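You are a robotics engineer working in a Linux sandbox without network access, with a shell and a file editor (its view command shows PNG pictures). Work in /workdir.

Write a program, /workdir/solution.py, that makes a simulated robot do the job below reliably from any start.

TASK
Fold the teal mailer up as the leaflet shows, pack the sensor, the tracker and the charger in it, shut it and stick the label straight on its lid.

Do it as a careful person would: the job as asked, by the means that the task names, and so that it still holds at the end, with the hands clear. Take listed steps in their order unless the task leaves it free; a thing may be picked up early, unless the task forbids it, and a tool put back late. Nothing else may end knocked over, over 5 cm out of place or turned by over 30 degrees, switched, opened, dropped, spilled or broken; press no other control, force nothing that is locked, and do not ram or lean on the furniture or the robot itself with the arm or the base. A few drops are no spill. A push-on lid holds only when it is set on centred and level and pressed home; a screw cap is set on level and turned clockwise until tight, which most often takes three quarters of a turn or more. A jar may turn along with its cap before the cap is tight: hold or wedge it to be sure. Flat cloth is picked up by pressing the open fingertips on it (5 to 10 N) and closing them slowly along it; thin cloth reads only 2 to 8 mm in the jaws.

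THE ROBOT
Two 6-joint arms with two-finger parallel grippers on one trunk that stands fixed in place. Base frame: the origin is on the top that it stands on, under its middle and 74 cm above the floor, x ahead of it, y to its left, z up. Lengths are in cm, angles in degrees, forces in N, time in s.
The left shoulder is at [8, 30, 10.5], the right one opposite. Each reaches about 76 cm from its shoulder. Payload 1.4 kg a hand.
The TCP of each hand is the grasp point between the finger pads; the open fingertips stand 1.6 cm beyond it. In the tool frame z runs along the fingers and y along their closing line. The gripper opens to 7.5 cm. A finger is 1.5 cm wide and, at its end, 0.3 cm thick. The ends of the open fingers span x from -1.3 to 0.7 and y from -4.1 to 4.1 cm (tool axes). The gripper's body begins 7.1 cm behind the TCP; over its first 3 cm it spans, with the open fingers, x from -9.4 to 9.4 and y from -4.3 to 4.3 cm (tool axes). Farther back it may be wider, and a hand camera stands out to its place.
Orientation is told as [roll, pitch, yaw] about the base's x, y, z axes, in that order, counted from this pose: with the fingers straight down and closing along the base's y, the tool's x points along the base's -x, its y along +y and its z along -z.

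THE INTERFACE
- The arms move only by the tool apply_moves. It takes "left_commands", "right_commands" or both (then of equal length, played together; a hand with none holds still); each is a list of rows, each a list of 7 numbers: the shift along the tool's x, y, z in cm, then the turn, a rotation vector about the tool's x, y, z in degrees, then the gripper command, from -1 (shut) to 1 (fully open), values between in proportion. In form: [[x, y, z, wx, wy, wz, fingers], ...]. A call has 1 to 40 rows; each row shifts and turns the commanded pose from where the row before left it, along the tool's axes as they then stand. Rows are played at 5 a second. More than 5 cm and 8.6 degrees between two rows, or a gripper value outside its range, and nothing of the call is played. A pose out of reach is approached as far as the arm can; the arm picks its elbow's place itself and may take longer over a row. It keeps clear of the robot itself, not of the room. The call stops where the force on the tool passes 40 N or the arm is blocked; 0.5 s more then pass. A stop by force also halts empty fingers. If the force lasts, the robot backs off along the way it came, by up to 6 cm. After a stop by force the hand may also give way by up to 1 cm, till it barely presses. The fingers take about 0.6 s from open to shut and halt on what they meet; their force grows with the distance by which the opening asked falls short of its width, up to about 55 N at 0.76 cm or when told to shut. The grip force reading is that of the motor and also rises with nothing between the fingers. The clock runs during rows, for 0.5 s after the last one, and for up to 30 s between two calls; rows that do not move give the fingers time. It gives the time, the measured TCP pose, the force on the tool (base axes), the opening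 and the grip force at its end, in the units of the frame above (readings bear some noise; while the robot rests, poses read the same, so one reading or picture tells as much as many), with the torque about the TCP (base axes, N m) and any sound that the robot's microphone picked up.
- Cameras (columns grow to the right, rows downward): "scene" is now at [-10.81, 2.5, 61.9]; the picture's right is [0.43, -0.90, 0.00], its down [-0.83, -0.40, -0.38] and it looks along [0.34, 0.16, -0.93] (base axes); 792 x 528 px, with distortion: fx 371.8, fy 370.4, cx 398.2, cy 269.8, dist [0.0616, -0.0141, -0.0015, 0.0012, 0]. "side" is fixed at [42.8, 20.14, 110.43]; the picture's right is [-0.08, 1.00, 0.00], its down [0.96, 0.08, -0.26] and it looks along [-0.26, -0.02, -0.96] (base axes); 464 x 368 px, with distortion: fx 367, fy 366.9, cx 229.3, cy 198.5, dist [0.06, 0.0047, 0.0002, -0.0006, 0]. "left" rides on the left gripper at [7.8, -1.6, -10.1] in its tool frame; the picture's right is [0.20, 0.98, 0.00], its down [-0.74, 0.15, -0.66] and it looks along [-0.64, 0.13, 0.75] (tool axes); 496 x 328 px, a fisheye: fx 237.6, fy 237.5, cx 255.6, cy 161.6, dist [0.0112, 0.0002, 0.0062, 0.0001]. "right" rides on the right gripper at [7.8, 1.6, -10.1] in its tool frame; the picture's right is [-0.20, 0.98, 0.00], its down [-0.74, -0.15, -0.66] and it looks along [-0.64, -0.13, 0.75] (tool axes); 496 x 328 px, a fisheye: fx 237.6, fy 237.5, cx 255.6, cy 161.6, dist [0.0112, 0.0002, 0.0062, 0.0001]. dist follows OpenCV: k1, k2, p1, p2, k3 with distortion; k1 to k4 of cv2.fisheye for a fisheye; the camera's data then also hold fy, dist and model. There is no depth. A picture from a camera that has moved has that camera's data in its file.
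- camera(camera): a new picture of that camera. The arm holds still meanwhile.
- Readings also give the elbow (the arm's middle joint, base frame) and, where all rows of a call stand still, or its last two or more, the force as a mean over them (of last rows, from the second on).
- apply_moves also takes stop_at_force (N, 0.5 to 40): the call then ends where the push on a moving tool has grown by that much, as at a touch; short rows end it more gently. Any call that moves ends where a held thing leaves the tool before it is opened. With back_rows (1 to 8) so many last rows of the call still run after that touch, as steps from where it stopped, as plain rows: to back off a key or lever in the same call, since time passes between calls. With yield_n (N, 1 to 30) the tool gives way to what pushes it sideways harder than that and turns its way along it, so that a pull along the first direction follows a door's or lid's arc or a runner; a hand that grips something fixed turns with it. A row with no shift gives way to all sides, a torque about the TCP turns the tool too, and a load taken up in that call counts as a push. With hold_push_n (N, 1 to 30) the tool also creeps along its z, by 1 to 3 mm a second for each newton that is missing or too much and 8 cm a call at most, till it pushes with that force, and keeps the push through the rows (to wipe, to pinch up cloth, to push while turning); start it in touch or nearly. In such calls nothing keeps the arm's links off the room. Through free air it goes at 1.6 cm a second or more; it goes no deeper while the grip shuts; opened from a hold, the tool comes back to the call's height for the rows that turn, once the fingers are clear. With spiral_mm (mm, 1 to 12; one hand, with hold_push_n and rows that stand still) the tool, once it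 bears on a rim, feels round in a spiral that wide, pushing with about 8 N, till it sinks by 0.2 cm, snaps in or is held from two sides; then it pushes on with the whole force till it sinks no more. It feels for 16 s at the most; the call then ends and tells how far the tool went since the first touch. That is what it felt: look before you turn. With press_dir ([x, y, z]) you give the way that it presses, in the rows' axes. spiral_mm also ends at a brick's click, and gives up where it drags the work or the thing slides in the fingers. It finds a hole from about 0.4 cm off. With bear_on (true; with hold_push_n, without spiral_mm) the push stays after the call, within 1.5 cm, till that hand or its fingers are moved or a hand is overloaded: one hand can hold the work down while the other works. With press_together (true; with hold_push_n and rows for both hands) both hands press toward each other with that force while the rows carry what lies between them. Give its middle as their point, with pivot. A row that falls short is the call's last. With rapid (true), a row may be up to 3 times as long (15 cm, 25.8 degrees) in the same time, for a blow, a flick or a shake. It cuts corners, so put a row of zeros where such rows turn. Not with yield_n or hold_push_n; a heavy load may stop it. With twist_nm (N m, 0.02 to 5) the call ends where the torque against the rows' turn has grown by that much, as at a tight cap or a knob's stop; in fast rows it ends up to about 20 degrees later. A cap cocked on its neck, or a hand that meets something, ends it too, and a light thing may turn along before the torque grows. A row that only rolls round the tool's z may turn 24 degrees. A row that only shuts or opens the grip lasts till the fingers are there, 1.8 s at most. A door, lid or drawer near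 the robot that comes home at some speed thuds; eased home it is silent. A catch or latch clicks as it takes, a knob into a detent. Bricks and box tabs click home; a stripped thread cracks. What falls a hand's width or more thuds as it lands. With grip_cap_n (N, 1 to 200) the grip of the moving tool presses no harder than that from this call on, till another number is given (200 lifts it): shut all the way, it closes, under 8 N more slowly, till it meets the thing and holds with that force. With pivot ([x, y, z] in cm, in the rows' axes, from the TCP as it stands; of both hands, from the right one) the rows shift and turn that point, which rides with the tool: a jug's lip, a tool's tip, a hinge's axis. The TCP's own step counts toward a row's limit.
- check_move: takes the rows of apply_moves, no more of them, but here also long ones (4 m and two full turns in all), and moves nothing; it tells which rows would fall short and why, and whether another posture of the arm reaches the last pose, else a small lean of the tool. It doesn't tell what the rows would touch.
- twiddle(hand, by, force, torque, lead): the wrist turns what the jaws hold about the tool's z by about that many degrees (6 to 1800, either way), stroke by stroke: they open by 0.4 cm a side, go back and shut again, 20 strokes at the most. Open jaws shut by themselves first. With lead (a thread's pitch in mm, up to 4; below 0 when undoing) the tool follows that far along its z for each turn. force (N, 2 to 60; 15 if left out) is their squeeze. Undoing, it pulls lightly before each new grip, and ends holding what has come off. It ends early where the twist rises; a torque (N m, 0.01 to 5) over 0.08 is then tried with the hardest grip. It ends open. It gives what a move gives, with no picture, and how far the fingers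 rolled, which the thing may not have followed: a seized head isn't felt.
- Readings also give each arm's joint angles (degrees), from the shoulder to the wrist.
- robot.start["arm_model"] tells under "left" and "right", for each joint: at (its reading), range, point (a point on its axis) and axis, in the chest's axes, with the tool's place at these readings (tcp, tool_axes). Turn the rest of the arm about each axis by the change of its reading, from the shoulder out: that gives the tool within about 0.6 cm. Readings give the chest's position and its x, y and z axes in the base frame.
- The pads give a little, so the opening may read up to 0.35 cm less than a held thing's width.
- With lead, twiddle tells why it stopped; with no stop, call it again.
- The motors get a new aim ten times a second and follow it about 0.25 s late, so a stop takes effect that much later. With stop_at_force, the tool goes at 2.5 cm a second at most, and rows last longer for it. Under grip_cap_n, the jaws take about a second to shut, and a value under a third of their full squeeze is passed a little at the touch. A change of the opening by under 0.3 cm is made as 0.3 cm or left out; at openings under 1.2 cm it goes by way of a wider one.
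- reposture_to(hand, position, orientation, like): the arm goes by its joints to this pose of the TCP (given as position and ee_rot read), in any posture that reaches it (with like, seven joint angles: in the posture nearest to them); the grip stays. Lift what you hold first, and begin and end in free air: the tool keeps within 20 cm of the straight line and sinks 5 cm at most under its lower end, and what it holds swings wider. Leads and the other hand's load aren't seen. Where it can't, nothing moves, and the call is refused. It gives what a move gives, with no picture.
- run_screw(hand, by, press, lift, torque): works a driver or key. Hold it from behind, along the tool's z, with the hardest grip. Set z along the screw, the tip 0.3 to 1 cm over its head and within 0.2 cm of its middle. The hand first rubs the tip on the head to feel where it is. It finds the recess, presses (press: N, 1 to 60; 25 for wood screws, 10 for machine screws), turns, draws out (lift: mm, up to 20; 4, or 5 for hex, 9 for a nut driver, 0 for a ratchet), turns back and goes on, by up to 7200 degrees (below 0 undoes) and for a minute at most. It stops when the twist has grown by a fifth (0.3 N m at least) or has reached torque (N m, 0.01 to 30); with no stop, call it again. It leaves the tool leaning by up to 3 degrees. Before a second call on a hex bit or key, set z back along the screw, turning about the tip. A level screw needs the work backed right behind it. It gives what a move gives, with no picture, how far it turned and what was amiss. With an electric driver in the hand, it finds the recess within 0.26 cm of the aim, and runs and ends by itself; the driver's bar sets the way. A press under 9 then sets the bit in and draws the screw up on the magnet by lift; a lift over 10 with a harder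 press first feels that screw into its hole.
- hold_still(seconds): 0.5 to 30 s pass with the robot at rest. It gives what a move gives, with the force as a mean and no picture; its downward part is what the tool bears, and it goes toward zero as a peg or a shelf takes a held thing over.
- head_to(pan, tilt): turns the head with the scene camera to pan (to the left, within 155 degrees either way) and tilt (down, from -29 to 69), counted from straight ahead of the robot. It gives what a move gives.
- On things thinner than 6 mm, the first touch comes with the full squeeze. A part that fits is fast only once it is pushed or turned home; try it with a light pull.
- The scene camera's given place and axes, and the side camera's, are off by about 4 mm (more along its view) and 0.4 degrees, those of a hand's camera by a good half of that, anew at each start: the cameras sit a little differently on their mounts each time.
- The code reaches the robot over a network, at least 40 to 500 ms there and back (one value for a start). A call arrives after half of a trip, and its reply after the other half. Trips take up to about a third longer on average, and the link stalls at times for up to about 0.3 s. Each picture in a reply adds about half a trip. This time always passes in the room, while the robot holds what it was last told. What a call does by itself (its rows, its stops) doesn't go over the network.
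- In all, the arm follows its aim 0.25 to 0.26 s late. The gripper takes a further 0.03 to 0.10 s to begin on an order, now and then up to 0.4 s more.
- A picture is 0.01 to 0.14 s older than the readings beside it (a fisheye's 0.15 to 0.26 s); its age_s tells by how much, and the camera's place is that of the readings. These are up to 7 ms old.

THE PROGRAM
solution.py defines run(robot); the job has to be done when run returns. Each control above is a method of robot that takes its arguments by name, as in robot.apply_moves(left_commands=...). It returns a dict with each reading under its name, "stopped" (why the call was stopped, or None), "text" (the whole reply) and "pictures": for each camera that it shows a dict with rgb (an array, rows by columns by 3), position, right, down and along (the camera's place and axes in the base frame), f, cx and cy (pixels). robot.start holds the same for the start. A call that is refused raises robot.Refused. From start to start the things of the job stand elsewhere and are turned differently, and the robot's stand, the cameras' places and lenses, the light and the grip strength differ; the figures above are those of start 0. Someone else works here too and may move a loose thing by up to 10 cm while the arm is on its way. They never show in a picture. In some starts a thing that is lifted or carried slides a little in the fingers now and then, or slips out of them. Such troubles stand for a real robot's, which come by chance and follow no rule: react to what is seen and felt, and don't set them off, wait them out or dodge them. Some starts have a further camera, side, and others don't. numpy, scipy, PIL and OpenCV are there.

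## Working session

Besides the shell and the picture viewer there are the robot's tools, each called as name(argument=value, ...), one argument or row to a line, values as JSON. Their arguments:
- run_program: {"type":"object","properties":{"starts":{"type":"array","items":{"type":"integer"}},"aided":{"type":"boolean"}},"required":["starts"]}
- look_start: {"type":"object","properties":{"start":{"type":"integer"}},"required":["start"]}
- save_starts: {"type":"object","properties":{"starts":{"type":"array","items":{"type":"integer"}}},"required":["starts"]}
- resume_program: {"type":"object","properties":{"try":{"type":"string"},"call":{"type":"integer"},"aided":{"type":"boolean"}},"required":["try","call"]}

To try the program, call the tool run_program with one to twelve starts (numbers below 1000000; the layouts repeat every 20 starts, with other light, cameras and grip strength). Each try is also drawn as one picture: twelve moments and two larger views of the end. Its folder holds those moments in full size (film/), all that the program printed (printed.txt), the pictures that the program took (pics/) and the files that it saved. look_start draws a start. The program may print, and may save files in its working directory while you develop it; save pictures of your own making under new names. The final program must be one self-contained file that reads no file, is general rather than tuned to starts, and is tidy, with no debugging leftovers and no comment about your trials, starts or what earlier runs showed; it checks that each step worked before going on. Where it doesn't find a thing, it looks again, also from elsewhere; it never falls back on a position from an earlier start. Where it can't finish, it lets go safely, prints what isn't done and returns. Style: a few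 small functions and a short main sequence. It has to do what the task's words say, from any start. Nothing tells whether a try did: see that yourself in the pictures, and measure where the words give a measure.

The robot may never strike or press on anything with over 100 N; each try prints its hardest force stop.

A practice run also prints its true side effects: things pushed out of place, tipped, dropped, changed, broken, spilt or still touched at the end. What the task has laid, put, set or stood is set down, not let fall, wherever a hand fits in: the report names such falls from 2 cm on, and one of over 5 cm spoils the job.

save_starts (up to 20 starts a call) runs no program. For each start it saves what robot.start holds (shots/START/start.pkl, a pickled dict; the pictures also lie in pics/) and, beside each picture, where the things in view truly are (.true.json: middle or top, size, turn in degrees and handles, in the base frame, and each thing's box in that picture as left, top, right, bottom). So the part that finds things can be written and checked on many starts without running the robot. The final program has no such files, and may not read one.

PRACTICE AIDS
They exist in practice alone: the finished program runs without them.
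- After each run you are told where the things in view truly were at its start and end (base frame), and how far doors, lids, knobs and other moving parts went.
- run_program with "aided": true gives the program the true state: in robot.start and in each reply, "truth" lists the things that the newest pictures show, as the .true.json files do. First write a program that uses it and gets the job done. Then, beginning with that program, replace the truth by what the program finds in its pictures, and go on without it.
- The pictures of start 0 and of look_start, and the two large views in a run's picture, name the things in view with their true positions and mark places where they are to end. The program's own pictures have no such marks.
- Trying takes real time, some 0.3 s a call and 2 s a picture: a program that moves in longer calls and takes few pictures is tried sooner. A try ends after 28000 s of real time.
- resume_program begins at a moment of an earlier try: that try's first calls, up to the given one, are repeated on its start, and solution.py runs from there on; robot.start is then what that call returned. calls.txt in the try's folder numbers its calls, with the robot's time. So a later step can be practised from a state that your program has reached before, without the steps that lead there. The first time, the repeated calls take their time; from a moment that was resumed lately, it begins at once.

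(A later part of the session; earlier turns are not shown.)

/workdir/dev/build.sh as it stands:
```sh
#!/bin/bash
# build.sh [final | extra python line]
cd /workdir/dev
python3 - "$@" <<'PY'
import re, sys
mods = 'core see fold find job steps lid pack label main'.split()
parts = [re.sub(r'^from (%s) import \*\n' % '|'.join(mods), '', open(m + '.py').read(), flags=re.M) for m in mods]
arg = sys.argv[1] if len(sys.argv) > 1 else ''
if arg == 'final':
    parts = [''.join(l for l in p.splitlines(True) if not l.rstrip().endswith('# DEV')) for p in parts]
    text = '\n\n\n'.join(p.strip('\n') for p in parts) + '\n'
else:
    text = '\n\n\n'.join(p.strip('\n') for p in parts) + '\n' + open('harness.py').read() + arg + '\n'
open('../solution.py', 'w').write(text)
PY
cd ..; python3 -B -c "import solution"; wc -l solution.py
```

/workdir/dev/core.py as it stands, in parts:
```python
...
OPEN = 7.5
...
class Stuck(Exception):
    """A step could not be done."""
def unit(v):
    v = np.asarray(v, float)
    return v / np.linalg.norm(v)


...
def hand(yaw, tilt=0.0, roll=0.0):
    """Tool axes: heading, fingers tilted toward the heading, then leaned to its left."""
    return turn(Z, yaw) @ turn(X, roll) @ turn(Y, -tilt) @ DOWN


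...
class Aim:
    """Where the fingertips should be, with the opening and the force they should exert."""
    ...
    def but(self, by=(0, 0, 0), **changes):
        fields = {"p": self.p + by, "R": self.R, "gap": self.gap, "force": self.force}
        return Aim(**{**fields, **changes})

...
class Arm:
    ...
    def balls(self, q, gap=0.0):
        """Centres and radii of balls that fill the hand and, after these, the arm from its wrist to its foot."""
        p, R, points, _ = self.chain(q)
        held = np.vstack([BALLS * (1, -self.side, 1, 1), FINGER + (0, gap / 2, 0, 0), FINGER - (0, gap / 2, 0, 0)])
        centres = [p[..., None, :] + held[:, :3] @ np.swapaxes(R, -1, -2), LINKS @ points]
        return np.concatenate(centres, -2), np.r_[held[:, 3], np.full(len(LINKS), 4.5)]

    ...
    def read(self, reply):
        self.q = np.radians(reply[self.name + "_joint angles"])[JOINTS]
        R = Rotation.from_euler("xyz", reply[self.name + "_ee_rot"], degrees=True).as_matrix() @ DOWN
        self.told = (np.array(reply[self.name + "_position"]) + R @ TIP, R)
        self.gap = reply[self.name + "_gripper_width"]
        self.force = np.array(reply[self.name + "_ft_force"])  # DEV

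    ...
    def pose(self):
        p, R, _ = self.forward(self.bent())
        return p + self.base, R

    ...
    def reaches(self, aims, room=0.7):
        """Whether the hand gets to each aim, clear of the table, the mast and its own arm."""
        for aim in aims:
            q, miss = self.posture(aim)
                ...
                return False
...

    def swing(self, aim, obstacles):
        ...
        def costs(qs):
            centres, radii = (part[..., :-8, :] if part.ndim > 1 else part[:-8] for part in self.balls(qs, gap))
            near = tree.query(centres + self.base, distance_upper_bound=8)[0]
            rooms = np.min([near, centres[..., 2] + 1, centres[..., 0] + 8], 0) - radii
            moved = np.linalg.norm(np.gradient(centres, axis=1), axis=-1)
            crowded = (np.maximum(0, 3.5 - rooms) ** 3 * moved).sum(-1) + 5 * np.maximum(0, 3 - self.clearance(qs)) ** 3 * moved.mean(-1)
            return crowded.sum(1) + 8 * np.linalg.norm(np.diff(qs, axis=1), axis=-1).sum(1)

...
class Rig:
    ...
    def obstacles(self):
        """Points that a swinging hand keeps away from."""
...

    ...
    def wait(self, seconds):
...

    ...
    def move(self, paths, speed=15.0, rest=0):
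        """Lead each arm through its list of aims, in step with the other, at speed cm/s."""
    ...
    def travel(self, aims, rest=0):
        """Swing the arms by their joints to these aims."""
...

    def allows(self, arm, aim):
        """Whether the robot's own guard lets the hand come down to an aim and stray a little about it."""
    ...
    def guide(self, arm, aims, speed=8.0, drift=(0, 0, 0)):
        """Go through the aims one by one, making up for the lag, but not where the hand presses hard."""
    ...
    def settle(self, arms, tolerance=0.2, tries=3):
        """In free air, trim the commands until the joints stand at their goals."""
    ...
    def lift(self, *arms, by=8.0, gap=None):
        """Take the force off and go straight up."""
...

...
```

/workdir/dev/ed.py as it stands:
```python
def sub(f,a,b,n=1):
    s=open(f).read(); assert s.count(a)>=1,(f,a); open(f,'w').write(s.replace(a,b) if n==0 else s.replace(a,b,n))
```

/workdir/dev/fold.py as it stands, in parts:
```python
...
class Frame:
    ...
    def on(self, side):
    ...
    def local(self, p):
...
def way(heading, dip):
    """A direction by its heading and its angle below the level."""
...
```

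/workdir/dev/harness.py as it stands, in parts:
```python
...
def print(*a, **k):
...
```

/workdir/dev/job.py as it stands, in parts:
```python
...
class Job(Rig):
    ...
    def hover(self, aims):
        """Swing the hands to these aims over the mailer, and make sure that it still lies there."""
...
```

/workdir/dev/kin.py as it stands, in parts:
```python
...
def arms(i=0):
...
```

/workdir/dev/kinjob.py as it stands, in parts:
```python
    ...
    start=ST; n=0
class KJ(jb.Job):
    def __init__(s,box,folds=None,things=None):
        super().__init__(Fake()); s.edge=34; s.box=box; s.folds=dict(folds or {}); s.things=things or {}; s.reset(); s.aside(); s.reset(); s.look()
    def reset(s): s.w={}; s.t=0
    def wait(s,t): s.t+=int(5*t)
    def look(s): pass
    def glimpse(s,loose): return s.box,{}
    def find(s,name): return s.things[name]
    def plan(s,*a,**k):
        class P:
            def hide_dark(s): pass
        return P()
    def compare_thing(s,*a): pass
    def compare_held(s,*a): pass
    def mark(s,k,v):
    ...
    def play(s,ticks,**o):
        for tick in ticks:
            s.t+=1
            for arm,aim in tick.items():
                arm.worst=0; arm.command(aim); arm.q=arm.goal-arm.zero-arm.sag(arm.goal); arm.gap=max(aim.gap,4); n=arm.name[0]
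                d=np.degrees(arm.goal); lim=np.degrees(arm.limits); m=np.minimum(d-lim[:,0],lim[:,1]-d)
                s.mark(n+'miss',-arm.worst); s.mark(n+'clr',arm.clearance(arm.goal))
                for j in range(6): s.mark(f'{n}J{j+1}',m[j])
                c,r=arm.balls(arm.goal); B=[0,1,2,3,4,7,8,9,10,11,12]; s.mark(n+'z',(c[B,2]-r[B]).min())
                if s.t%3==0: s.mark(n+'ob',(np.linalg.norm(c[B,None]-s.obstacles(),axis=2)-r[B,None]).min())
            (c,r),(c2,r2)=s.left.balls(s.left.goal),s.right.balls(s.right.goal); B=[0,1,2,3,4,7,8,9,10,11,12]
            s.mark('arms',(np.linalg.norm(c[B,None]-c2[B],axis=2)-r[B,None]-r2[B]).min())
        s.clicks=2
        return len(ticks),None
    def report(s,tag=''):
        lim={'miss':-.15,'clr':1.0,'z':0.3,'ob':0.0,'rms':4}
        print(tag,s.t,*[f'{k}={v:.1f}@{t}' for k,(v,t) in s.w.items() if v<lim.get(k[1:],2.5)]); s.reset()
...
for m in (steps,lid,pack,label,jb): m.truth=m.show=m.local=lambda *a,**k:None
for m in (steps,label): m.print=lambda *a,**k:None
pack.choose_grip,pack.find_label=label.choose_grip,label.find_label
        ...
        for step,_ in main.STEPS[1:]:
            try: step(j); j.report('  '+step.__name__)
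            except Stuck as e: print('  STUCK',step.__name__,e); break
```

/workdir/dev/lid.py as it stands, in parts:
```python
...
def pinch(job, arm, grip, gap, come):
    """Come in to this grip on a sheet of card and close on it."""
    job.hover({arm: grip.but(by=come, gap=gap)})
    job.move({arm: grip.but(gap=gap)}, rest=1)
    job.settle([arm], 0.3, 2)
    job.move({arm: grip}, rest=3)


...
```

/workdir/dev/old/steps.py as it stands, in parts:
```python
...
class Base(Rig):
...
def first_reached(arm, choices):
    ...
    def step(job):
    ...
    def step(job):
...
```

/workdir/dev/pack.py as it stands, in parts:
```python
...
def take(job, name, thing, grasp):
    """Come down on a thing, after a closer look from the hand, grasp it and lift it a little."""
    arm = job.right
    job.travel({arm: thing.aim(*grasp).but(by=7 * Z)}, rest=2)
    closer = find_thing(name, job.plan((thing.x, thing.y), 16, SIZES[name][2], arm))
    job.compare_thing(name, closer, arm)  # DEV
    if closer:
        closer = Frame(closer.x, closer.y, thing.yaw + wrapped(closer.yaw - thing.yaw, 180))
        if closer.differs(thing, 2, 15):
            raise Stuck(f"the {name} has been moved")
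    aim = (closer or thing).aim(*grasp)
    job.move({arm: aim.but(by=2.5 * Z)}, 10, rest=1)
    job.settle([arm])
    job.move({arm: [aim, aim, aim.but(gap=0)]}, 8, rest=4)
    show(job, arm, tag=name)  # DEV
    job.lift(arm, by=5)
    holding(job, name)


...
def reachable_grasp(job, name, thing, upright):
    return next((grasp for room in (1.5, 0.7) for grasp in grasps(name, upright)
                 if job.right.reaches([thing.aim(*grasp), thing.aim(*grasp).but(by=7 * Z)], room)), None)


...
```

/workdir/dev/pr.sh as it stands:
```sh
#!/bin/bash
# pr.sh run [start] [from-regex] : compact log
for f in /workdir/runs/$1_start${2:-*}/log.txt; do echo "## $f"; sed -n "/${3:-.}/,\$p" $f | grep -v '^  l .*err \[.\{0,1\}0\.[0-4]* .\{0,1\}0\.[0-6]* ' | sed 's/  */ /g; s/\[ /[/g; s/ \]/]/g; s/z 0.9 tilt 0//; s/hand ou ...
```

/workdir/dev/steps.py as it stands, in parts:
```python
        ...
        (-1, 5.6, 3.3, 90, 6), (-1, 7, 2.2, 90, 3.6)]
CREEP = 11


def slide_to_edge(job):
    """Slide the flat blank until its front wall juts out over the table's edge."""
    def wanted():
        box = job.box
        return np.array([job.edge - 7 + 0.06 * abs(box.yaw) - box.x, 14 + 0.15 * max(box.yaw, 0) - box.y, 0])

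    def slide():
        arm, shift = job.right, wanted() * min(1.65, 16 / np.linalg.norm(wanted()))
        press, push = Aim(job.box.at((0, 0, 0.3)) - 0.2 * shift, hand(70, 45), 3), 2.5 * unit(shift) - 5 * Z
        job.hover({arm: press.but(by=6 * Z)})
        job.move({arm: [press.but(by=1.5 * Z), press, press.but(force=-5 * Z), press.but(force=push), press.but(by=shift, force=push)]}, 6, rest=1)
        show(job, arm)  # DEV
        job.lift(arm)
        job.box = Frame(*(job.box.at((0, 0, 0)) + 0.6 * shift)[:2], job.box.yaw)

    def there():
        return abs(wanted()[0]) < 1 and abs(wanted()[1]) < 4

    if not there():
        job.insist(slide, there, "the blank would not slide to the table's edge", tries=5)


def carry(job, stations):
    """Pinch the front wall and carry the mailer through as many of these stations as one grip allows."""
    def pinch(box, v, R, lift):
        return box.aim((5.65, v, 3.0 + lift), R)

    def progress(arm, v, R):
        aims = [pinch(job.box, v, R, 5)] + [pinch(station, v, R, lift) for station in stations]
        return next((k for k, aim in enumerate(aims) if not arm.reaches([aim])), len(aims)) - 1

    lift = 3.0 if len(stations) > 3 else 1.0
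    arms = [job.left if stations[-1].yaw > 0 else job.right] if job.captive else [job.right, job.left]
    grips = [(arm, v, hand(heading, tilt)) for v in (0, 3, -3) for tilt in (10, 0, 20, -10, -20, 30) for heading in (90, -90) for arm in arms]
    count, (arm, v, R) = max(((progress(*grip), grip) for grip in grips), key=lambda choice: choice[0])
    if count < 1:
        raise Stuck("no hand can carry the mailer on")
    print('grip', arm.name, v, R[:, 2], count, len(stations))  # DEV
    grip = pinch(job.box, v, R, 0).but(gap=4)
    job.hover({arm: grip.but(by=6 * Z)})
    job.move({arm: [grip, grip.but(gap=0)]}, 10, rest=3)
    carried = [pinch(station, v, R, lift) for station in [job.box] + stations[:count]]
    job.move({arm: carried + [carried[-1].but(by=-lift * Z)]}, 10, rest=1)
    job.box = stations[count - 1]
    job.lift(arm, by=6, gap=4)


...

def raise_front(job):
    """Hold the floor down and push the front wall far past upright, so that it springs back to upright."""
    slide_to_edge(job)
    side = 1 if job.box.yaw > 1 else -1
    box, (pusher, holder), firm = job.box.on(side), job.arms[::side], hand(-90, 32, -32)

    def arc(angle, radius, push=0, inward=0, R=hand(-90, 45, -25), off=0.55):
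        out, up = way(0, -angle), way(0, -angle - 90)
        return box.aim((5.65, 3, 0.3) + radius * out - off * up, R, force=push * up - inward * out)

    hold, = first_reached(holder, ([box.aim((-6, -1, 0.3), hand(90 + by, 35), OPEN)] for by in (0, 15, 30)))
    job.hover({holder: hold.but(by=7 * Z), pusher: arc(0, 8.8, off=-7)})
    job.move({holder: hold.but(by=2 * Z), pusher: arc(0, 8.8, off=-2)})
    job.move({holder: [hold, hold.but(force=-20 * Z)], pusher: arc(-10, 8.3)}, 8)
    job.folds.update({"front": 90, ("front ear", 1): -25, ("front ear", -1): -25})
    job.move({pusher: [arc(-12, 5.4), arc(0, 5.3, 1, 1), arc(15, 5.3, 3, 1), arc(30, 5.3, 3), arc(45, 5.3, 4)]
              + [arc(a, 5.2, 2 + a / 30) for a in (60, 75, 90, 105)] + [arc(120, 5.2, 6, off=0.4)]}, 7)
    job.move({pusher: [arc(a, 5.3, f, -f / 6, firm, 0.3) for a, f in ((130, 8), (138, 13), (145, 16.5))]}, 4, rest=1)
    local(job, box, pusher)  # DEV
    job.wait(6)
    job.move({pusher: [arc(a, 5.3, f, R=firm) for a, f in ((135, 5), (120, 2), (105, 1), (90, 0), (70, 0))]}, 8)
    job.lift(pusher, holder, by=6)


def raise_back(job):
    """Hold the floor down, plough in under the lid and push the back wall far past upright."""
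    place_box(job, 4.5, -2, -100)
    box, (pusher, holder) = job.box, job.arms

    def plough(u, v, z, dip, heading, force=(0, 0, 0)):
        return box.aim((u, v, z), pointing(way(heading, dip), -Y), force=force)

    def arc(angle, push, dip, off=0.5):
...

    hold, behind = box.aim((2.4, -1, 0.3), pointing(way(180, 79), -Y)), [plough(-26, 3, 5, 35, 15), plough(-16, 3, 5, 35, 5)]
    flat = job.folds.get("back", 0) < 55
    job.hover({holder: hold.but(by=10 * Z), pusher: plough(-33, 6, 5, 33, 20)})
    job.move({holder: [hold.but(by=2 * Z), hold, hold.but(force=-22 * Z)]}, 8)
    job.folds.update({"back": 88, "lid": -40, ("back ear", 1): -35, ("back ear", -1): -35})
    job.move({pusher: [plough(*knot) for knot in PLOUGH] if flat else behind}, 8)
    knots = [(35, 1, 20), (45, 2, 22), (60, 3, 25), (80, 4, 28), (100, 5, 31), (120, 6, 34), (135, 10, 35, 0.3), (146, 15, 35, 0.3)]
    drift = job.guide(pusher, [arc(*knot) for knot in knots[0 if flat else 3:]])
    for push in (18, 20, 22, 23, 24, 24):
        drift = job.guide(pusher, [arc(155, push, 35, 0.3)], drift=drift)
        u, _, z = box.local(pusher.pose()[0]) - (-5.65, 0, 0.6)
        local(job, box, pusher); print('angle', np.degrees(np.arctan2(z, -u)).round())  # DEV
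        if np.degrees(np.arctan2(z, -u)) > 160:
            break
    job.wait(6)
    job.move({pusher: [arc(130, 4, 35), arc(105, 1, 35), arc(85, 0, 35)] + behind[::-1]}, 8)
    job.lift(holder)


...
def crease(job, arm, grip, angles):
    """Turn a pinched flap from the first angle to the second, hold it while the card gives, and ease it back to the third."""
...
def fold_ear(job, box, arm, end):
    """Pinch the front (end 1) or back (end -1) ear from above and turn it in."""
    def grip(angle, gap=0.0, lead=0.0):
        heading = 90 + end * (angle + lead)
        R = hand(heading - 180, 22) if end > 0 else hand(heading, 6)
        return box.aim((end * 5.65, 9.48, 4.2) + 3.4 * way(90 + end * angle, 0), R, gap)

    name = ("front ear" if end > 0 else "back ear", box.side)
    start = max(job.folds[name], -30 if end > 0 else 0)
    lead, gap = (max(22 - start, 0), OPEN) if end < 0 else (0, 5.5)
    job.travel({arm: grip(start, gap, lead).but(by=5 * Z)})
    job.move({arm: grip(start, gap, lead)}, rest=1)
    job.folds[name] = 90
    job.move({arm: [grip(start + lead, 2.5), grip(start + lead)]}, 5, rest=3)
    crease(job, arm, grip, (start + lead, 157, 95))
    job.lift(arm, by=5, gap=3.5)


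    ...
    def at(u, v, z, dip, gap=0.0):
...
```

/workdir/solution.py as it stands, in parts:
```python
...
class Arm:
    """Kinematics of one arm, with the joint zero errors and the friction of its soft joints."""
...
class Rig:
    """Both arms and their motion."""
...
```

```bash
cd /workdir/dev; python3 - <<'EOF'
from ed import sub
sub('core.py','''            centres, radii = (part[..., :-8, :] if part.ndim > 1 else part[:-8] for part in self.balls(qs, gap))
            near = tree.query(centres + self.base, distance_upper_bound=8)[0]
            rooms = np.min([near, centres[..., 2] + 1, centres[..., 0] + 8], 0) - radii''','''            centres, radii = self.balls(qs, gap)
            centres, radii = centres[..., :-8, :] + self.base, radii[:-8]
            rooms = np.min([tree.query(centres, distance_upper_bound=8)[0], centres[..., 2], centres[..., 0] + 8], 0) - radii''')
sub('steps.py','''        press, push = Aim(job.box.at((0, 0, 0.3)) - 0.2 * shift, hand(70, 45), 3), 2.5 * unit(shift) - 5 * Z
        job.hover({arm: press.but(by=6 * Z)})
        job.move({arm: [press.but(by=1.5 * Z), press, press.but(force=-5 * Z), press.but(force=push), press.but(by=shift, force=push)]}, 6, rest=1)''',
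'''        press, push = Aim(job.box.at((0, 0, 0.3)) + (-2, -8, 0) - 0.2 * shift, hand(70, 15), 4.5), 2.5 * unit(shift) - 6 * Z
        job.hover({arm: press.but(by=6 * Z)})
        job.move({arm: [press.but(by=1.5 * Z), press, press.but(force=-6 * Z), press.but(force=push), press.but(by=shift, force=push)]}, 6, rest=1)''')
sub('steps.py','''def slide_to_edge(job):''','''def close_on_card(job, arm, path):
    job.move({arm: path}, 8, rest=3)
    print('    pinch', arm.gap)  # DEV
    if not 0.08 < arm.gap < 1:
        raise Stuck("the card is not between the fingers")


def slide_to_edge(job):''')
sub('steps.py',"    job.move({arm: [grip, grip.but(gap=0)]}, 10, rest=3)\n","    close_on_card(job, arm, [grip, grip.but(gap=0)])\n")
s=open('steps.py').read()
a=s.index("def raise_front(job):"); b=s.index("def raise_back(job):")
s=s[:a]+'''def overbend(job, arm, box, hinge, aims, angle):
    """Push a wall through these aims, ever harder, until it leans in by the angle, and hold it there while the card gives."""
    drift = np.zeros(3)
    for aim in aims:
        drift = job.guide(arm, [aim], drift=drift)
        u, _, z = box.local(arm.pose()[0]) - (hinge, 0, 0.6)
        if np.linalg.norm(aim.force) > 12: local(job, box, arm); print('    angle', np.degrees(np.arctan2(z, u * np.sign(hinge))).round(), 'r', np.hypot(u, z).round(1))  # DEV
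        if np.degrees(np.arctan2(z, u * np.sign(hinge))) > angle:
            break
    job.wait(6)


def raise_front(job):
    """Hold the floor down and push the front wall far past upright, so that it springs back to upright."""
    slide_to_edge(job)
    side = 1 if job.box.yaw > 1 else -1
    box, (pusher, holder) = job.box.on(side), job.arms[::side]

    def arc(angle, push=0, radius=5.1, off=0.5, inward=0):
        out, up, firm = way(0, -angle), way(0, -angle - 90), np.clip((angle - 105) / 25, 0, 1)
        return box.aim((5.65, 3, 0.3) + radius * out - off * up, hand(-90, 45 - 13 * firm, -25 - 7 * firm), force=push * up - inward * out)

    hold, = first_reached(holder, ([box.aim((-6, -1, 0.3), hand(90 + by, 35), OPEN)] for by in (0, 15, 30)))
    job.hover({holder: hold.but(by=7 * Z), pusher: arc(0, 0, 8.8, -7)})
    job.move({holder: hold.but(by=2 * Z), pusher: arc(0, 0, 8.8, -2)})
    job.move({holder: [hold, hold.but(force=-20 * Z)], pusher: arc(-10, 0, 8.3)}, 8)
    job.folds.update({"front": 90, ("front ear", 1): -25, ("front ear", -1): -25})
    job.move({pusher: [arc(-12, 0, 5.4), arc(0, 1, 5.3, inward=1), arc(15, 3, 5.3, inward=1), arc(30, 3), arc(45, 4), arc(60, 4)]}, 7)
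    knots = [(80, 4.5), (100, 5.5), (118, 6), (130, 8), (138, 13), (144, 16), (146, 18), (146, 20), (146, 22), (146, 23)]
    overbend(job, pusher, box, 5.65, [arc(angle, push, off=0.35) for angle, push in knots], 148)
    job.move({pusher: [arc(135, 5), arc(120, 2), arc(105, 1), arc(90), arc(70)]}, 8)
    job.lift(pusher, holder, by=6)


'''+s[b:]
a=s.index("    drift = job.guide(pusher, [arc(*knot) for knot in knots[0 if flat else 3:]])"); b=s.index("    job.move({pusher: [arc(130, 4, 35)")
s=s[:a]+'''    knots += [(155, push, 35, 0.3) for push in (18, 20, 22, 23, 24, 24)]
    overbend(job, pusher, box, -5.65, [arc(*knot) for knot in knots[0 if flat else 3:]], 160)
'''+s[b:]
a=s.index("    def grip(angle, gap=0.0, lead=0.0):"); b=s.index("    job.lift(arm, by=5, gap=3.5)")
s=s[:a]+'''    def grip(angle, gap=0.0):
        heading = 90 + end * angle
        R = hand(heading - 180, 22) if end > 0 else hand(heading, 6)
        return box.aim((end * 5.65, 9.48, 4.2) + 3.4 * way(heading, 0), R, gap)

    name = ("front ear" if end > 0 else "back ear", box.side)
    start = max(job.folds[name], -30 if end > 0 else 25)
    path = [grip(start, 5.5).but(by=5 * Z), grip(start, 5.5)]
    if job.folds[name] < 25 and end < 0:
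        path = [box.aim(p, hand(90, -30), gap, finger=-X) for *p, gap in RAKE]
    job.travel({arm: path[0]})
    job.move({arm: path[1]}, rest=1)
    close_on_card(job, arm, path[2:] + [grip(start, 2.5), grip(start)])
    job.folds[name] = 90
    crease(job, arm, grip, (start, 157, 95))
'''+s[b:]
s=s.replace('CREEP = 11','RAKE = [(-11.2, 17.5, 9, OPEN), (-11.2, 11.8, 3, OPEN), (-8.5, 11.8, 3, OPEN), (-6, 12.4, 3.5, 4)]\nCREEP = 11')
s=s.replace('"""Pinch the front (end 1) or back (end -1) ear from above and turn it in."""','"""Pinch the front (end 1) or back (end -1) ear and turn it in; a back ear is first raked out from under the lid."""')
open('steps.py','w').write(s)
sub('lid.py',"    job.move({arm: grip}, rest=3)\n","    close_on_card(job, arm, [grip])\n")
sub('pack.py',"""                 if job.right.reaches([thing.aim(*grasp), thing.aim(*grasp).but(by=7 * Z)], room)), None)""",
"""                 if job.right.reaches([thing.aim(*grasp), thing.aim(*grasp).but(by=7 * Z)], room) and job.allows(job.right, thing.aim(*grasp))), None)""")
sub('pack.py',"""    job.settle([arm])
    job.move({arm: [aim, aim, aim.but(gap=0)]}""","""    job.settle([arm])
    if np.linalg.norm((arm.pose()[0] - aim.p)[:2]) > 0.8:
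        raise Stuck(f"the hand does not get over the {name}")
    job.move({arm: [aim, aim, aim.but(gap=0)]}""")
sub('kinjob.py',"    def compare_thing","    def allows(s,*a): return True\n    def compare_thing")
sub('kinjob.py',"arm.gap=max(aim.gap,4)","arm.gap=aim.gap or (4 if s.carrying else .2)")
sub('kinjob.py',"class KJ(jb.Job):","class KJ(jb.Job):\n    carrying=False\n    def travel(s,*a,**k):\n        s.mode='T'; s.ob=cKDTree(s.obstacles()); super().travel(*a,**k); s.mode=''\n    mode=''")
sub('kinjob.py',"c,r=arm.balls(arm.goal); B=[0,1,2,3,4,7,8,9,10,11,12]; s.mark","c,r=arm.balls(arm.goal,aim.gap); B=list(range(14))\n                if s.mode: s.mark(n+'Tob',(s.ob.query(c[:-8])[0]-r[:-8]).min())\n                s.mark")
sub('kinjob.py',"; B=[0,1,2,3,4,7,8,9,10,11,12]\n","; B=list(range(14))\n")
sub('kinjob.py',"'ob':0.0,","'ob':0.0,'Tob':2.0,")
sub('kinjob.py',"            try: step(j)","            j.carrying=step.__name__ in ('clear_table','pack')\n            try: step(j)")
sub('kinjob.py',"for m in (steps,label): m.print","for m in (steps,label,lid): m.close_on_card=lambda j,a,p:j.move({a:p},8,rest=3); m.print")
EOF
time python3 kinjob.py 5 14
```

```text
## layout 5
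  clear_table 281
  raise_walls 418 rz=-0.0@96 arms=1.6@116 lmiss=-0.7@252 lJ4=1.5@252 lz=-2.5@304 lob=-1.5@384
  fold_ears 715 rob=-0.4@609 lob=-0.4@285
  roll_sides 235 rz=-2.5@149 lz=-2.5@32 arms=0.3@60 rob=-0.0@24 lob=-0.1@141
  fold_flaps 622 lmiss=-1.7@454 lJ4=1.5@453 arms=1.2@193 lob=-1.1@381 rmiss=-1.7@204 rJ4=1.5@203 rob=-0.7@276
  pack 410 rob=-0.5@249
  shut 167 lob=-1.3@78
  stick_label 316
## layout 14
  clear_table 288
  raise_walls 391 arms=1.6@102 lz=-2.5@277 lob=-1.5@357
  fold_ears 715 rob=-0.4@609 lob=-0.4@285
  roll_sides 235 rz=-2.5@149 lz=-2.5@32 arms=0.3@60 rob=-0.0@24 lob=-0.1@141
  fold_flaps 622 lmiss=-1.7@454 lJ4=1.5@453 arms=1.2@193 lob=-1.1@381 rmiss=-1.7@204 rJ4=1.5@203 rob=-0.7@276
  pack 342 rob=-0.5@231
  shut 157 rclr=0.9@53 lob=-1.4@69
  stick_label 303 lclr=0.7@50 lTob=1.5@29 arms=3.3@140 lob=-0.3@117
real	1m13.996s
user	1m13.141s
sys	0m0.197s
```

```bash
cd /workdir/dev; ./build.sh
```

```text
1657 solution.py
```

run_program(
  starts=[5,14,11,1,19],
  aided=true,
)

```text
start 5: the program ran to its end; ended at 1048 s after 480 calls; force stops 0; side effects: none; picture: runs/043_start5/film.png
truly, at the start (base frame, cm): teal mailer middle [20.9, 21.1, 0.2], turned 89.0 degrees; sensor middle [22.9, -8.3, 0.9], turned 99.0 degrees; teal mailer inside top [20.5, 21.1, 0.3], turned 89.0 degrees; tracker middle [13.7, -9.1, 0.9], turned 117.0 degrees; charger middle [3.3, -13.0, 0.9], turned 123.0 degrees; label middle [5.5, 50.1, 7.5], turned 108.0 degrees; teal mailer right front ear middle [29.7, 33.0, 0.2], turned to -0.0 degrees (shut 90.0, open 0.0); teal mailer front wall middle [29.6, 21.0, 0.2], turned to 0.0 degrees (shut 90.0, open 0.0); teal mailer right outer wall middle [21.0, 34.1, 0.2], turned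 to -0.0 degrees (shut 90.0, open 0.0); teal mailer right wall top middle [21.1, 37.6, 0.2], turned to 0.0 degrees (shut 90.0, open 0.0); teal mailer right inner wall middle [21.1, 41.1, 0.2], turned to 0.0 degrees (shut 90.0, open 0.0); teal mailer left front ear middle [29.4, 9.1, 0.2], turned to -0.0 degrees (shut 90.0, open 0.0); teal mailer right back ear middle [12.3, 33.2, 0.2], turned to 0.0 degrees (shut 90.0, open 0.0); teal mailer left outer wall middle [20.7, 8.1, 0.2], turned to -0.0 degrees (shut 90.0, open 0.0); teal mailer back wall middle [12.1, 21.2, 0.2], turned to -0.0 degrees (shut 90.0, open 0.0); teal mailer left wall top middle [20.7, 4.7, 0.2], turned to 0.0 degrees (shut 90.0, open 0.0)
truly, at the end (base frame, cm): teal mailer middle [26.1, -5.6, 0.2], turned 34.0 degrees; sensor middle [29.5, -1.9, 1.2], turned 123.0 degrees; teal mailer inside top [25.9, -5.3, 0.3], turned 34.0 degrees; charger middle [21.1, -8.9, 1.2], turned 122.0 degrees; label middle [27.0, -4.9, 6.4], turned -147.0 degrees; teal mailer lid middle [26.1, -5.5, 6.2], turned to 91.5 degrees (shut 90.0, open 0.0); teal mailer left wall top middle [18.2, -10.9, 6.5], turned to 85.6 degrees (shut 90.0, open 0.0); teal mailer left lid wing middle [18.8, -10.4, 3.9], turned to 89.1 degrees (shut 90.0, open 0.0); teal mailer tuck flap middle [29.1, -10.1, 3.2], turned to 88.1 degrees (shut 90.0, open 0.0); teal mailer front wall middle [29.3, -10.3, 3.3], turned to 89.4 degrees (shut 90.0, open 0.0); teal mailer back wall middle [23.0, -0.9, 3.3], turned to 90.9 degrees (shut 90.0, open 0.0); teal mailer left inner wall middle [18.5, -10.7, 3.4], turned to 93.7 degrees (shut 90.0, open 0.0); teal mailer left outer wall middle [17.9, -11.1, 3.3], turned to 89.6 degrees (shut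 90.0, open 0.0); teal mailer left front ear middle [20.0, -13.5, 3.2], turned to 89.5 degrees (shut 90.0, open 0.0); teal mailer left back ear middle [16.5, -8.3, 3.1], turned to 89.5 degrees (shut 90.0, open 0.0); teal mailer right wall top middle [34.0, -0.3, 6.5], turned to 87.8 degrees (shut 90.0, open 0.0)
truly, parts that move: teal mailer right front ear turns from 90 (shut) to 0 (open) degrees: -0 at the start, -35.3 to 159.2 on the way, 89.5 at the end; teal mailer front wall turns from 90 (shut) to 0 (open) degrees: 0 at the start, 0 to 150.5 on the way, 89.4 at the end; teal mailer right outer wall turns from 90 (shut) to 0 (open) degrees: -0 at the start, -1.7 to 90.6 on the way, 89.6 at the end; teal mailer right wall top turns from 90 (shut) to 0 (open) degrees: 0 at the start, -1.2 to 98.1 on the way, 87.8 at the end; teal mailer right inner wall turns from 90 (shut) to 0 (open) degrees: 0 at the start, 0 to 106.9 on the way, 91.6 at the end; teal mailer left front ear turns from 90 (shut) to 0 (open) degrees: -0 at the start, -35.3 to 158.6 on the way, 89.5 at the end; teal mailer right back ear turns from 90 (shut) to 0 (open) degrees: 0 at the start, -71.2 to 154.3 on the way, 89.5 at the end; teal mailer left outer wall turns from 90 (shut) to 0 (open) degrees: -0 at the start, -2.1 to 90.5 on the way, 89.6 at the end

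start 14: the program ran to its end; ended at 689 s after 337 calls; force stops 1, the hardest at 40 N; side effects: none; picture: runs/043_start14/film.png
truly, at the start (base frame, cm): teal mailer middle [23.5, 13.0, 0.2], turned 101.0 degrees; sensor middle [26.9, -18.1, 0.9], turned 127.0 degrees; teal mailer inside top [23.1, 12.9, 0.3], turned 101.0 degrees; tracker middle [17.2, -13.2, 0.9], turned 103.0 degrees; charger middle [7.6, -14.6, 0.9], turned 119.0 degrees; label middle [3.7, 45.2, 7.5], turned 58.0 degrees; teal mailer right front ear middle [29.7, 26.4, 0.2], turned to -0.0 degrees (shut 90.0, open 0.0); teal mailer front wall middle [32.1, 14.7, 0.2], turned to 0.0 degrees (shut 90.0, open 0.0); teal mailer right outer wall middle [21.0, 25.8, 0.2], turned to -0.0 degrees (shut 90.0, open 0.0); teal mailer right wall top middle [20.3, 29.2, 0.2], turned to 0.0 degrees (shut 90.0, open 0.0); teal mailer right inner wall middle [19.7, 32.6, 0.2], turned to 0.0 degrees (shut 90.0, open 0.0); teal mailer left inner wall middle [27.2, -6.5, 0.2], turned to 0.0 degrees (shut 90.0, open 0.0); teal mailer left front ear middle [34.2, 2.9, 0.2], turned to -0.0 degrees (shut 90.0, open 0.0); teal mailer right back ear middle [12.7, 23.1, 0.2], turned to 0.0 degrees (shut 90.0, open 0.0); teal mailer left wall top middle [26.6, -3.2, 0.2], turned to 0.0 degrees (shut 90.0, open 0.0); teal mailer back wall middle [14.8, 11.3, 0.2], turned to -0.0 degrees (shut 90.0, open 0.0)
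truly, at the end (base frame, cm): teal mailer middle [32.4, 0.3, 0.2], turned 89.0 degrees; sensor middle [20.5, -31.3, 0.9], turned -80.0 degrees; teal mailer inside top [32.0, 0.3, 0.3], turned 89.0 degrees; tracker middle [28.8, -34.7, 0.9], turned 0.0 degrees; charger middle [29.6, -28.0, 0.9], turned -1.0 degrees; label middle [3.7, 45.2, 7.5], turned 58.0 degrees; teal mailer left inner wall middle [32.1, -19.6, 0.2], turned to 0.7 degrees (shut 90.0, open 0.0); teal mailer right wall top middle [32.7, 16.4, 2.3], turned to 32.2 degrees (shut 90.0, open 0.0); teal mailer right inner wall middle [32.7, 14.7, 5.0], turned to 79.4 degrees (shut 90.0, open 0.0); teal mailer left wall top middle [32.1, -16.1, 0.2], turned to -0.3 degrees (shut 90.0, open 0.0); teal mailer right outer wall middle [32.6, 13.2, 1.1], turned to 17.2 degrees (shut 90.0, open 0.0); teal mailer left outer wall middle [32.2, -12.7, 0.2], turned to 0.3 degrees (shut 90.0, open 0.0); teal mailer right lid wing middle [21.2, 11.6, 9.7], turned to -0.1 degrees (shut 90.0, open 0.0); teal mailer left lid wing middle [20.8, -10.5, 9.7], turned to -0.9 degrees (shut 90.0, open 0.0); teal mailer right back ear middle [28.7, 10.2, 3.6], turned to 82.5 degrees (shut 90.0, open 0.0); teal mailer right front ear middle [36.0, 10.0, 3.4], turned to 83.9 degrees (shut 90.0, open 0.0)
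truly, parts that move: teal mailer right front ear turns from 90 (shut) to 0 (open) degrees: -0 at the start, -30.3 to 159.4 on the way, 83.9 at the end; teal mailer front wall turns from 90 (shut) to 0 (open) degrees: 0 at the start, -0.9 to 149.2 on the way, 84.5 at the end; teal mailer right outer wall turns from 90 (shut) to 0 (open) degrees: -0 at the start, -2 to 90.6 on the way, 17.2 at the end; teal mailer right wall top turns from 90 (shut) to 0 (open) degrees: 0 at the start, -1.1 to 64.9 on the way, 32.2 at the end; teal mailer right inner wall turns from 90 (shut) to 0 (open) degrees: 0 at the start, 0 to 132.1 on the way, 79.4 at the end; teal mailer left inner wall turns from 90 (shut) to 0 (open) degrees: 0 at the start, 0 to 1 on the way, 0.7 at the end; teal mailer left front ear turns from 90 (shut) to 0 (open) degrees: -0 at the start, -30.3 to 157.8 on the way, 93.9 at the end; teal mailer right back ear turns from 90 (shut) to 0 (open) degrees: 0 at the start, -31.6 to 154.9 on the way, 82.5 at the end

start 11: the program ran to its end; ended at 327 s after 178 calls; force stops 0; side effects: none; picture: runs/043_start11/film.png
truly, at the start (base frame, cm): teal mailer middle [25.8, 9.1, 0.2], turned 92.0 degrees; sensor middle [24.7, -21.1, 0.9], turned 88.0 degrees; teal mailer inside top [25.4, 9.1, 0.3], turned 92.0 degrees; tracker middle [13.4, -19.8, 0.9], turned 118.0 degrees; charger middle [1.3, -14.4, 0.9], turned 87.0 degrees; label middle [13.2, 53.2, 7.5], turned 119.0 degrees; teal mailer right front ear middle [34.1, 21.3, 0.2], turned to -0.0 degrees (shut 90.0, open 0.0); teal mailer right inner wall middle [25.3, 29.0, 0.2], turned to 0.0 degrees (shut 90.0, open 0.0); teal mailer right wall top middle [25.4,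 25.6, 0.2], turned to 0.0 degrees (shut 90.0, open 0.0); teal mailer right outer wall middle [25.5, 22.1, 0.2], turned to -0.0 degrees (shut 90.0, open 0.0); teal mailer front wall middle [34.6, 9.3, 0.2], turned to -0.0 degrees (shut 90.0, open 0.0); teal mailer left inner wall middle [26.4, -10.8, 0.2], turned to 0.0 degrees (shut 90.0, open 0.0); teal mailer right back ear middle [16.8, 20.8, 0.2], turned to 0.0 degrees (shut 90.0, open 0.0); teal mailer left wall top middle [26.3, -7.4, 0.2], turned to 0.0 degrees (shut 90.0, open 0.0); teal mailer left front ear middle [34.8, -2.6, 0.2], turned to -0.0 degrees (shut 90.0, open 0.0); teal mailer left outer wall middle [26.2, -3.9, 0.2], turned to -0.0 degrees (shut 90.0, open 0.0)
truly, at the end (base frame, cm): teal mailer middle [26.8, 15.3, 0.2], turned 94.0 degrees; sensor middle [21.0, -32.1, 0.9], turned -82.0 degrees; teal mailer inside top [26.4, 15.3, 0.3], turned 94.0 degrees; tracker middle [29.6, -34.9, 0.9], turned 1.0 degrees; charger middle [30.1, -27.9, 0.9], turned -1.0 degrees; label middle [13.2, 53.2, 7.5], turned 119.0 degrees; teal mailer right front ear middle [34.5, 27.9, 0.2], turned to 0.0 degrees (shut 90.0, open 0.0); teal mailer right inner wall middle [25.2, 35.1, 0.2], turned to 0.0 degrees (shut 90.0, open 0.0); teal mailer right wall top middle [25.5, 31.7, 0.2], turned to 0.0 degrees (shut 90.0, open 0.0); teal mailer right outer wall middle [25.8, 28.3, 0.2], turned to 0.0 degrees (shut 90.0, open 0.0); teal mailer right back ear middle [17.2, 26.6, 0.2], turned to 0.1 degrees (shut 90.0, open 0.0); teal mailer front wall middle [35.5, 16.0, 0.2], turned to -0.0 degrees (shut 90.0, open 0.0); teal mailer back wall middle [18.0, 14.6, 0.2], turned to -0.0 degrees (shut 90.0, open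 0.0); teal mailer right lid wing middle [8.5, 25.0, 0.2], turned to 0.1 degrees (shut 90.0, open 0.0); label feeder middle [9.7, 51.2, 3.8], turned 119.0 degrees; teal mailer left inner wall middle [28.3, -4.6, 0.2], turned to -0.0 degrees (shut 90.0, open 0.0)
truly, parts that move: teal mailer right front ear turns from 90 (shut) to 0 (open) degrees: -0 at the start, -0 to -0 on the way, 0 at the end; teal mailer right inner wall turns from 90 (shut) to 0 (open) degrees: 0 at the start, 0 to 0 on the way, 0 at the end; teal mailer right wall top turns from 90 (shut) to 0 (open) degrees: 0 at the start, 0 to 0 on the way, 0 at the end; teal mailer right outer wall turns from 90 (shut) to 0 (open) degrees: -0 at the start, -0 to -0 on the way, 0 at the end; teal mailer front wall turns from 90 (shut) to 0 (open) degrees: -0 at the start, -0.1 to -0 on the way, -0 at the end; teal mailer left inner wall turns from 90 (shut) to 0 (open) degrees: 0 at the start, 0 to 0 on the way, -0 at the end; teal mailer right back ear turns from 90 (shut) to 0 (open) degrees: 0 at the start, 0 to 0.1 on the way, 0.1 at the end; teal mailer left wall top turns from 90 (shut) to 0 (open) degrees: 0 at the start, 0 to 0 on the way, -0 at the end

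start 1: the program ran to its end; ended at 1134 s after 523 calls; force stops 0; side effects: none; picture: runs/043_start1/film.png
truly, at the start (base frame, cm): teal mailer middle [21.6, 13.9, 0.2], turned 114.0 degrees; sensor middle [26.7, -15.4, 0.9], turned 102.0 degrees; teal mailer inside top [21.2, 13.8, 0.3], turned 114.0 degrees; tracker middle [13.2, -17.1, 0.9], turned 92.0 degrees; charger middle [6.2, -15.3, 0.9], turned 102.0 degrees; label middle [9.0, 60.7, 7.5], turned 99.0 degrees; teal mailer right front ear middle [24.6, 28.4, 0.2], turned to -0.0 degrees (shut 90.0, open 0.0); teal mailer front wall middle [29.6, 17.5, 0.2], turned to 0.0 degrees (shut 90.0, open 0.0); teal mailer left front ear middle [34.4, 6.5, 0.2], turned to -0.0 degrees (shut 90.0, open 0.0); teal mailer right outer wall middle [16.3, 25.8, 0.2], turned to -0.0 degrees (shut 90.0, open 0.0); teal mailer right wall top middle [14.9, 29.0, 0.2], turned to 0.0 degrees (shut 90.0, open 0.0); teal mailer right inner wall middle [13.5, 32.1, 0.2], turned to 0.0 degrees (shut 90.0, open 0.0); teal mailer left inner wall middle [29.6, -4.3, 0.2], turned to 0.0 degrees (shut 90.0, open 0.0); teal mailer left outer wall middle [26.8, 2.0, 0.2], turned to -0.0 degrees (shut 90.0, open 0.0); teal mailer left wall top middle [28.3, -1.1, 0.2], turned to 0.0 degrees (shut 90.0, open 0.0); teal mailer right back ear middle [8.8, 21.4, 0.2], turned to 0.0 degrees (shut 90.0, open 0.0)
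truly, at the end (base frame, cm): teal mailer middle [22.5, -0.3, 0.2], turned 37.0 degrees; sensor middle [27.0, 1.7, 1.2], turned 128.0 degrees; teal mailer inside top [22.3, 0.0, 0.3], turned 37.0 degrees; label middle [23.5, 0.8, 6.4], turned -143.0 degrees; teal mailer right back ear middle [28.3, 7.9, 3.1], turned to 89.5 degrees (shut 90.0, open 0.0); teal mailer right wall top middle [30.1, 5.4, 6.5], turned to 85.4 degrees (shut 90.0, open 0.0); teal mailer right outer wall middle [30.4, 5.6, 3.3], turned to 89.6 degrees (shut 90.0, open 0.0); teal mailer right inner wall middle [29.8, 5.2, 3.4], turned to 94.0 degrees (shut 90.0, open 0.0); teal mailer right lid wing middle [29.4, 5.0, 3.9], turned to 91.3 degrees (shut 90.0, open 0.0); teal mailer front wall middle [26.0, -4.8, 3.3], turned to 89.4 degrees (shut 90.0, open 0.0); teal mailer left front ear middle [16.8, -8.5, 3.2], turned to 89.5 degrees (shut 90.0, open 0.0); teal mailer tuck flap middle [25.8, -4.6, 3.2], turned to 88.1 degrees (shut 90.0, open 0.0); teal mailer right front ear middle [32.0, 2.9, 3.2], turned to 89.5 degrees (shut 90.0, open 0.0); teal mailer left wall top middle [14.9, -6.0, 6.5], turned to 86.0 degrees (shut 90.0, open 0.0); teal mailer back wall middle [19.2, 4.2, 3.3], turned to 90.9 degrees (shut 90.0, open 0.0); teal mailer left outer wall middle [14.7, -6.2, 3.3], turned to 89.6 degrees (shut 90.0, open 0.0)
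truly, parts that move: teal mailer right front ear turns from 90 (shut) to 0 (open) degrees: -0 at the start, -55.4 to 160.2 on the way, 89.5 at the end; teal mailer front wall turns from 90 (shut) to 0 (open) degrees: 0 at the start, 0 to 154.1 on the way, 89.4 at the end; teal mailer left front ear turns from 90 (shut) to 0 (open) degrees: -0 at the start, -55.4 to 158 on the way, 89.5 at the end; teal mailer right outer wall turns from 90 (shut) to 0 (open) degrees: -0 at the start, -2.3 to 90.6 on the way, 89.6 at the end; teal mailer right wall top turns from 90 (shut) to 0 (open) degrees: 0 at the start, -0.8 to 98.5 on the way, 85.4 at the end; teal mailer right inner wall turns from 90 (shut) to 0 (open) degrees: 0 at the start, 0 to 108.8 on the way, 94 at the end; teal mailer left inner wall turns from 90 (shut) to 0 (open) degrees: 0 at the start, 0 to 109.1 on the way, 93.3 at the end; teal mailer left outer wall turns from 90 (shut) to 0 (open) degrees: -0 at the start, -0.6 to 90.5 on the way, 89.6 at the end

start 19: the program ran to its end; ended at 288 s after 108 calls; force stops 0; side effects: none; picture: runs/043_start19/film.png
truly, at the start (base frame, cm): teal mailer middle [21.4, 17.8, 0.2], turned 63.0 degrees; sensor middle [22.4, -6.0, 0.9], turned 99.0 degrees; teal mailer inside top [21.0, 17.9, 0.3], turned 63.0 degrees; tracker middle [24.0, -15.1, 0.9], turned 115.0 degrees; charger middle [7.7, -10.0, 0.9], turned 86.0 degrees; label middle [8.6, 51.9, 7.5], turned 65.0 degrees; teal mailer right front ear middle [34.5, 24.6, 0.2], turned to -0.0 degrees (shut 90.0, open 0.0); teal mailer right inner wall middle [30.4, 35.5, 0.2], turned to 0.0 degrees (shut 90.0, open 0.0); teal mailer right wall top middle [28.8, 32.5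, 0.2], turned to 0.0 degrees (shut 90.0, open 0.0); teal mailer right outer wall middle [27.2, 29.4, 0.2], turned to -0.0 degrees (shut 90.0, open 0.0); teal mailer front wall middle [29.2, 13.8, 0.2], turned to 0.0 degrees (shut 90.0, open 0.0); teal mailer right back ear middle [19.1, 32.4, 0.2], turned to 0.0 degrees (shut 90.0, open 0.0); teal mailer back wall middle [13.5, 21.7, 0.2], turned to -0.0 degrees (shut 90.0, open 0.0); teal mailer right lid wing middle [10.8, 35.5, 0.2], turned to 0.0 degrees (shut 90.0, open 0.0); teal mailer left front ear middle [23.7, 3.2, 0.2], turned to -0.0 degrees (shut 90.0, open 0.0); teal mailer left outer wall middle [15.5, 6.2, 0.2], turned to -0.0 degrees (shut 90.0, open 0.0)
truly, at the end (base frame, cm): teal mailer middle [21.4, 17.8, 0.2], turned 63.0 degrees; sensor middle [21.0, -32.3, 0.9], turned -97.0 degrees; teal mailer inside top [21.0, 17.9, 0.3], turned 63.0 degrees; tracker middle [30.1, -35.2, 0.9], turned -2.0 degrees; charger middle [6.2, -9.2, 3.3], turned -98.0 degrees; label middle [8.6, 51.9, 7.5], turned 65.0 degrees; teal mailer right inner wall middle [30.4, 35.5, 0.2], turned to 0.0 degrees (shut 90.0, open 0.0); teal mailer right wall top middle [28.8, 32.5, 0.2], turned to 0.0 degrees (shut 90.0, open 0.0); teal mailer right outer wall middle [27.2, 29.4, 0.2], turned to -0.0 degrees (shut 90.0, open 0.0); teal mailer right front ear middle [34.5, 24.6, 0.2], turned to -0.0 degrees (shut 90.0, open 0.0); teal mailer right back ear middle [19.1, 32.4, 0.2], turned to 0.0 degrees (shut 90.0, open 0.0); teal mailer front wall middle [29.2, 13.8, 0.2], turned to 0.0 degrees (shut 90.0, open 0.0); teal mailer right lid wing middle [10.8, 35.5, 0.2], turned to 0.0 degrees (shut 90.0, open 0.0); teal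 mailer back wall middle [13.5, 21.7, 0.2], turned to -0.0 degrees (shut 90.0, open 0.0); teal mailer lid middle [5.8, 25.6, 0.2], turned to -0.0 degrees (shut 90.0, open 0.0); teal mailer left front ear middle [23.7, 3.2, 0.2], turned to -0.0 degrees (shut 90.0, open 0.0)
truly, parts that move: teal mailer right front ear turns from 90 (shut) to 0 (open) degrees: -0 at the start, -0 to -0 on the way, -0 at the end; teal mailer right inner wall turns from 90 (shut) to 0 (open) degrees: 0 at the start, 0 to 0 on the way, 0 at the end; teal mailer right wall top turns from 90 (shut) to 0 (open) degrees: 0 at the start, 0 to 0 on the way, 0 at the end; teal mailer right outer wall turns from 90 (shut) to 0 (open) degrees: -0 at the start, -0 to -0 on the way, -0 at the end; teal mailer front wall turns from 90 (shut) to 0 (open) degrees: 0 at the start, 0 to 0 on the way, 0 at the end; teal mailer right back ear turns from 90 (shut) to 0 (open) degrees: 0 at the start, 0 to 0 on the way, 0 at the end; teal mailer back wall turns from 90 (shut) to 0 (open) degrees: -0 at the start, -0 to -0 on the way, -0 at the end; teal mailer right lid wing turns from 90 (shut) to 0 (open) degrees: 0 at the start, 0 to 0 on the way, 0 at the end
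```

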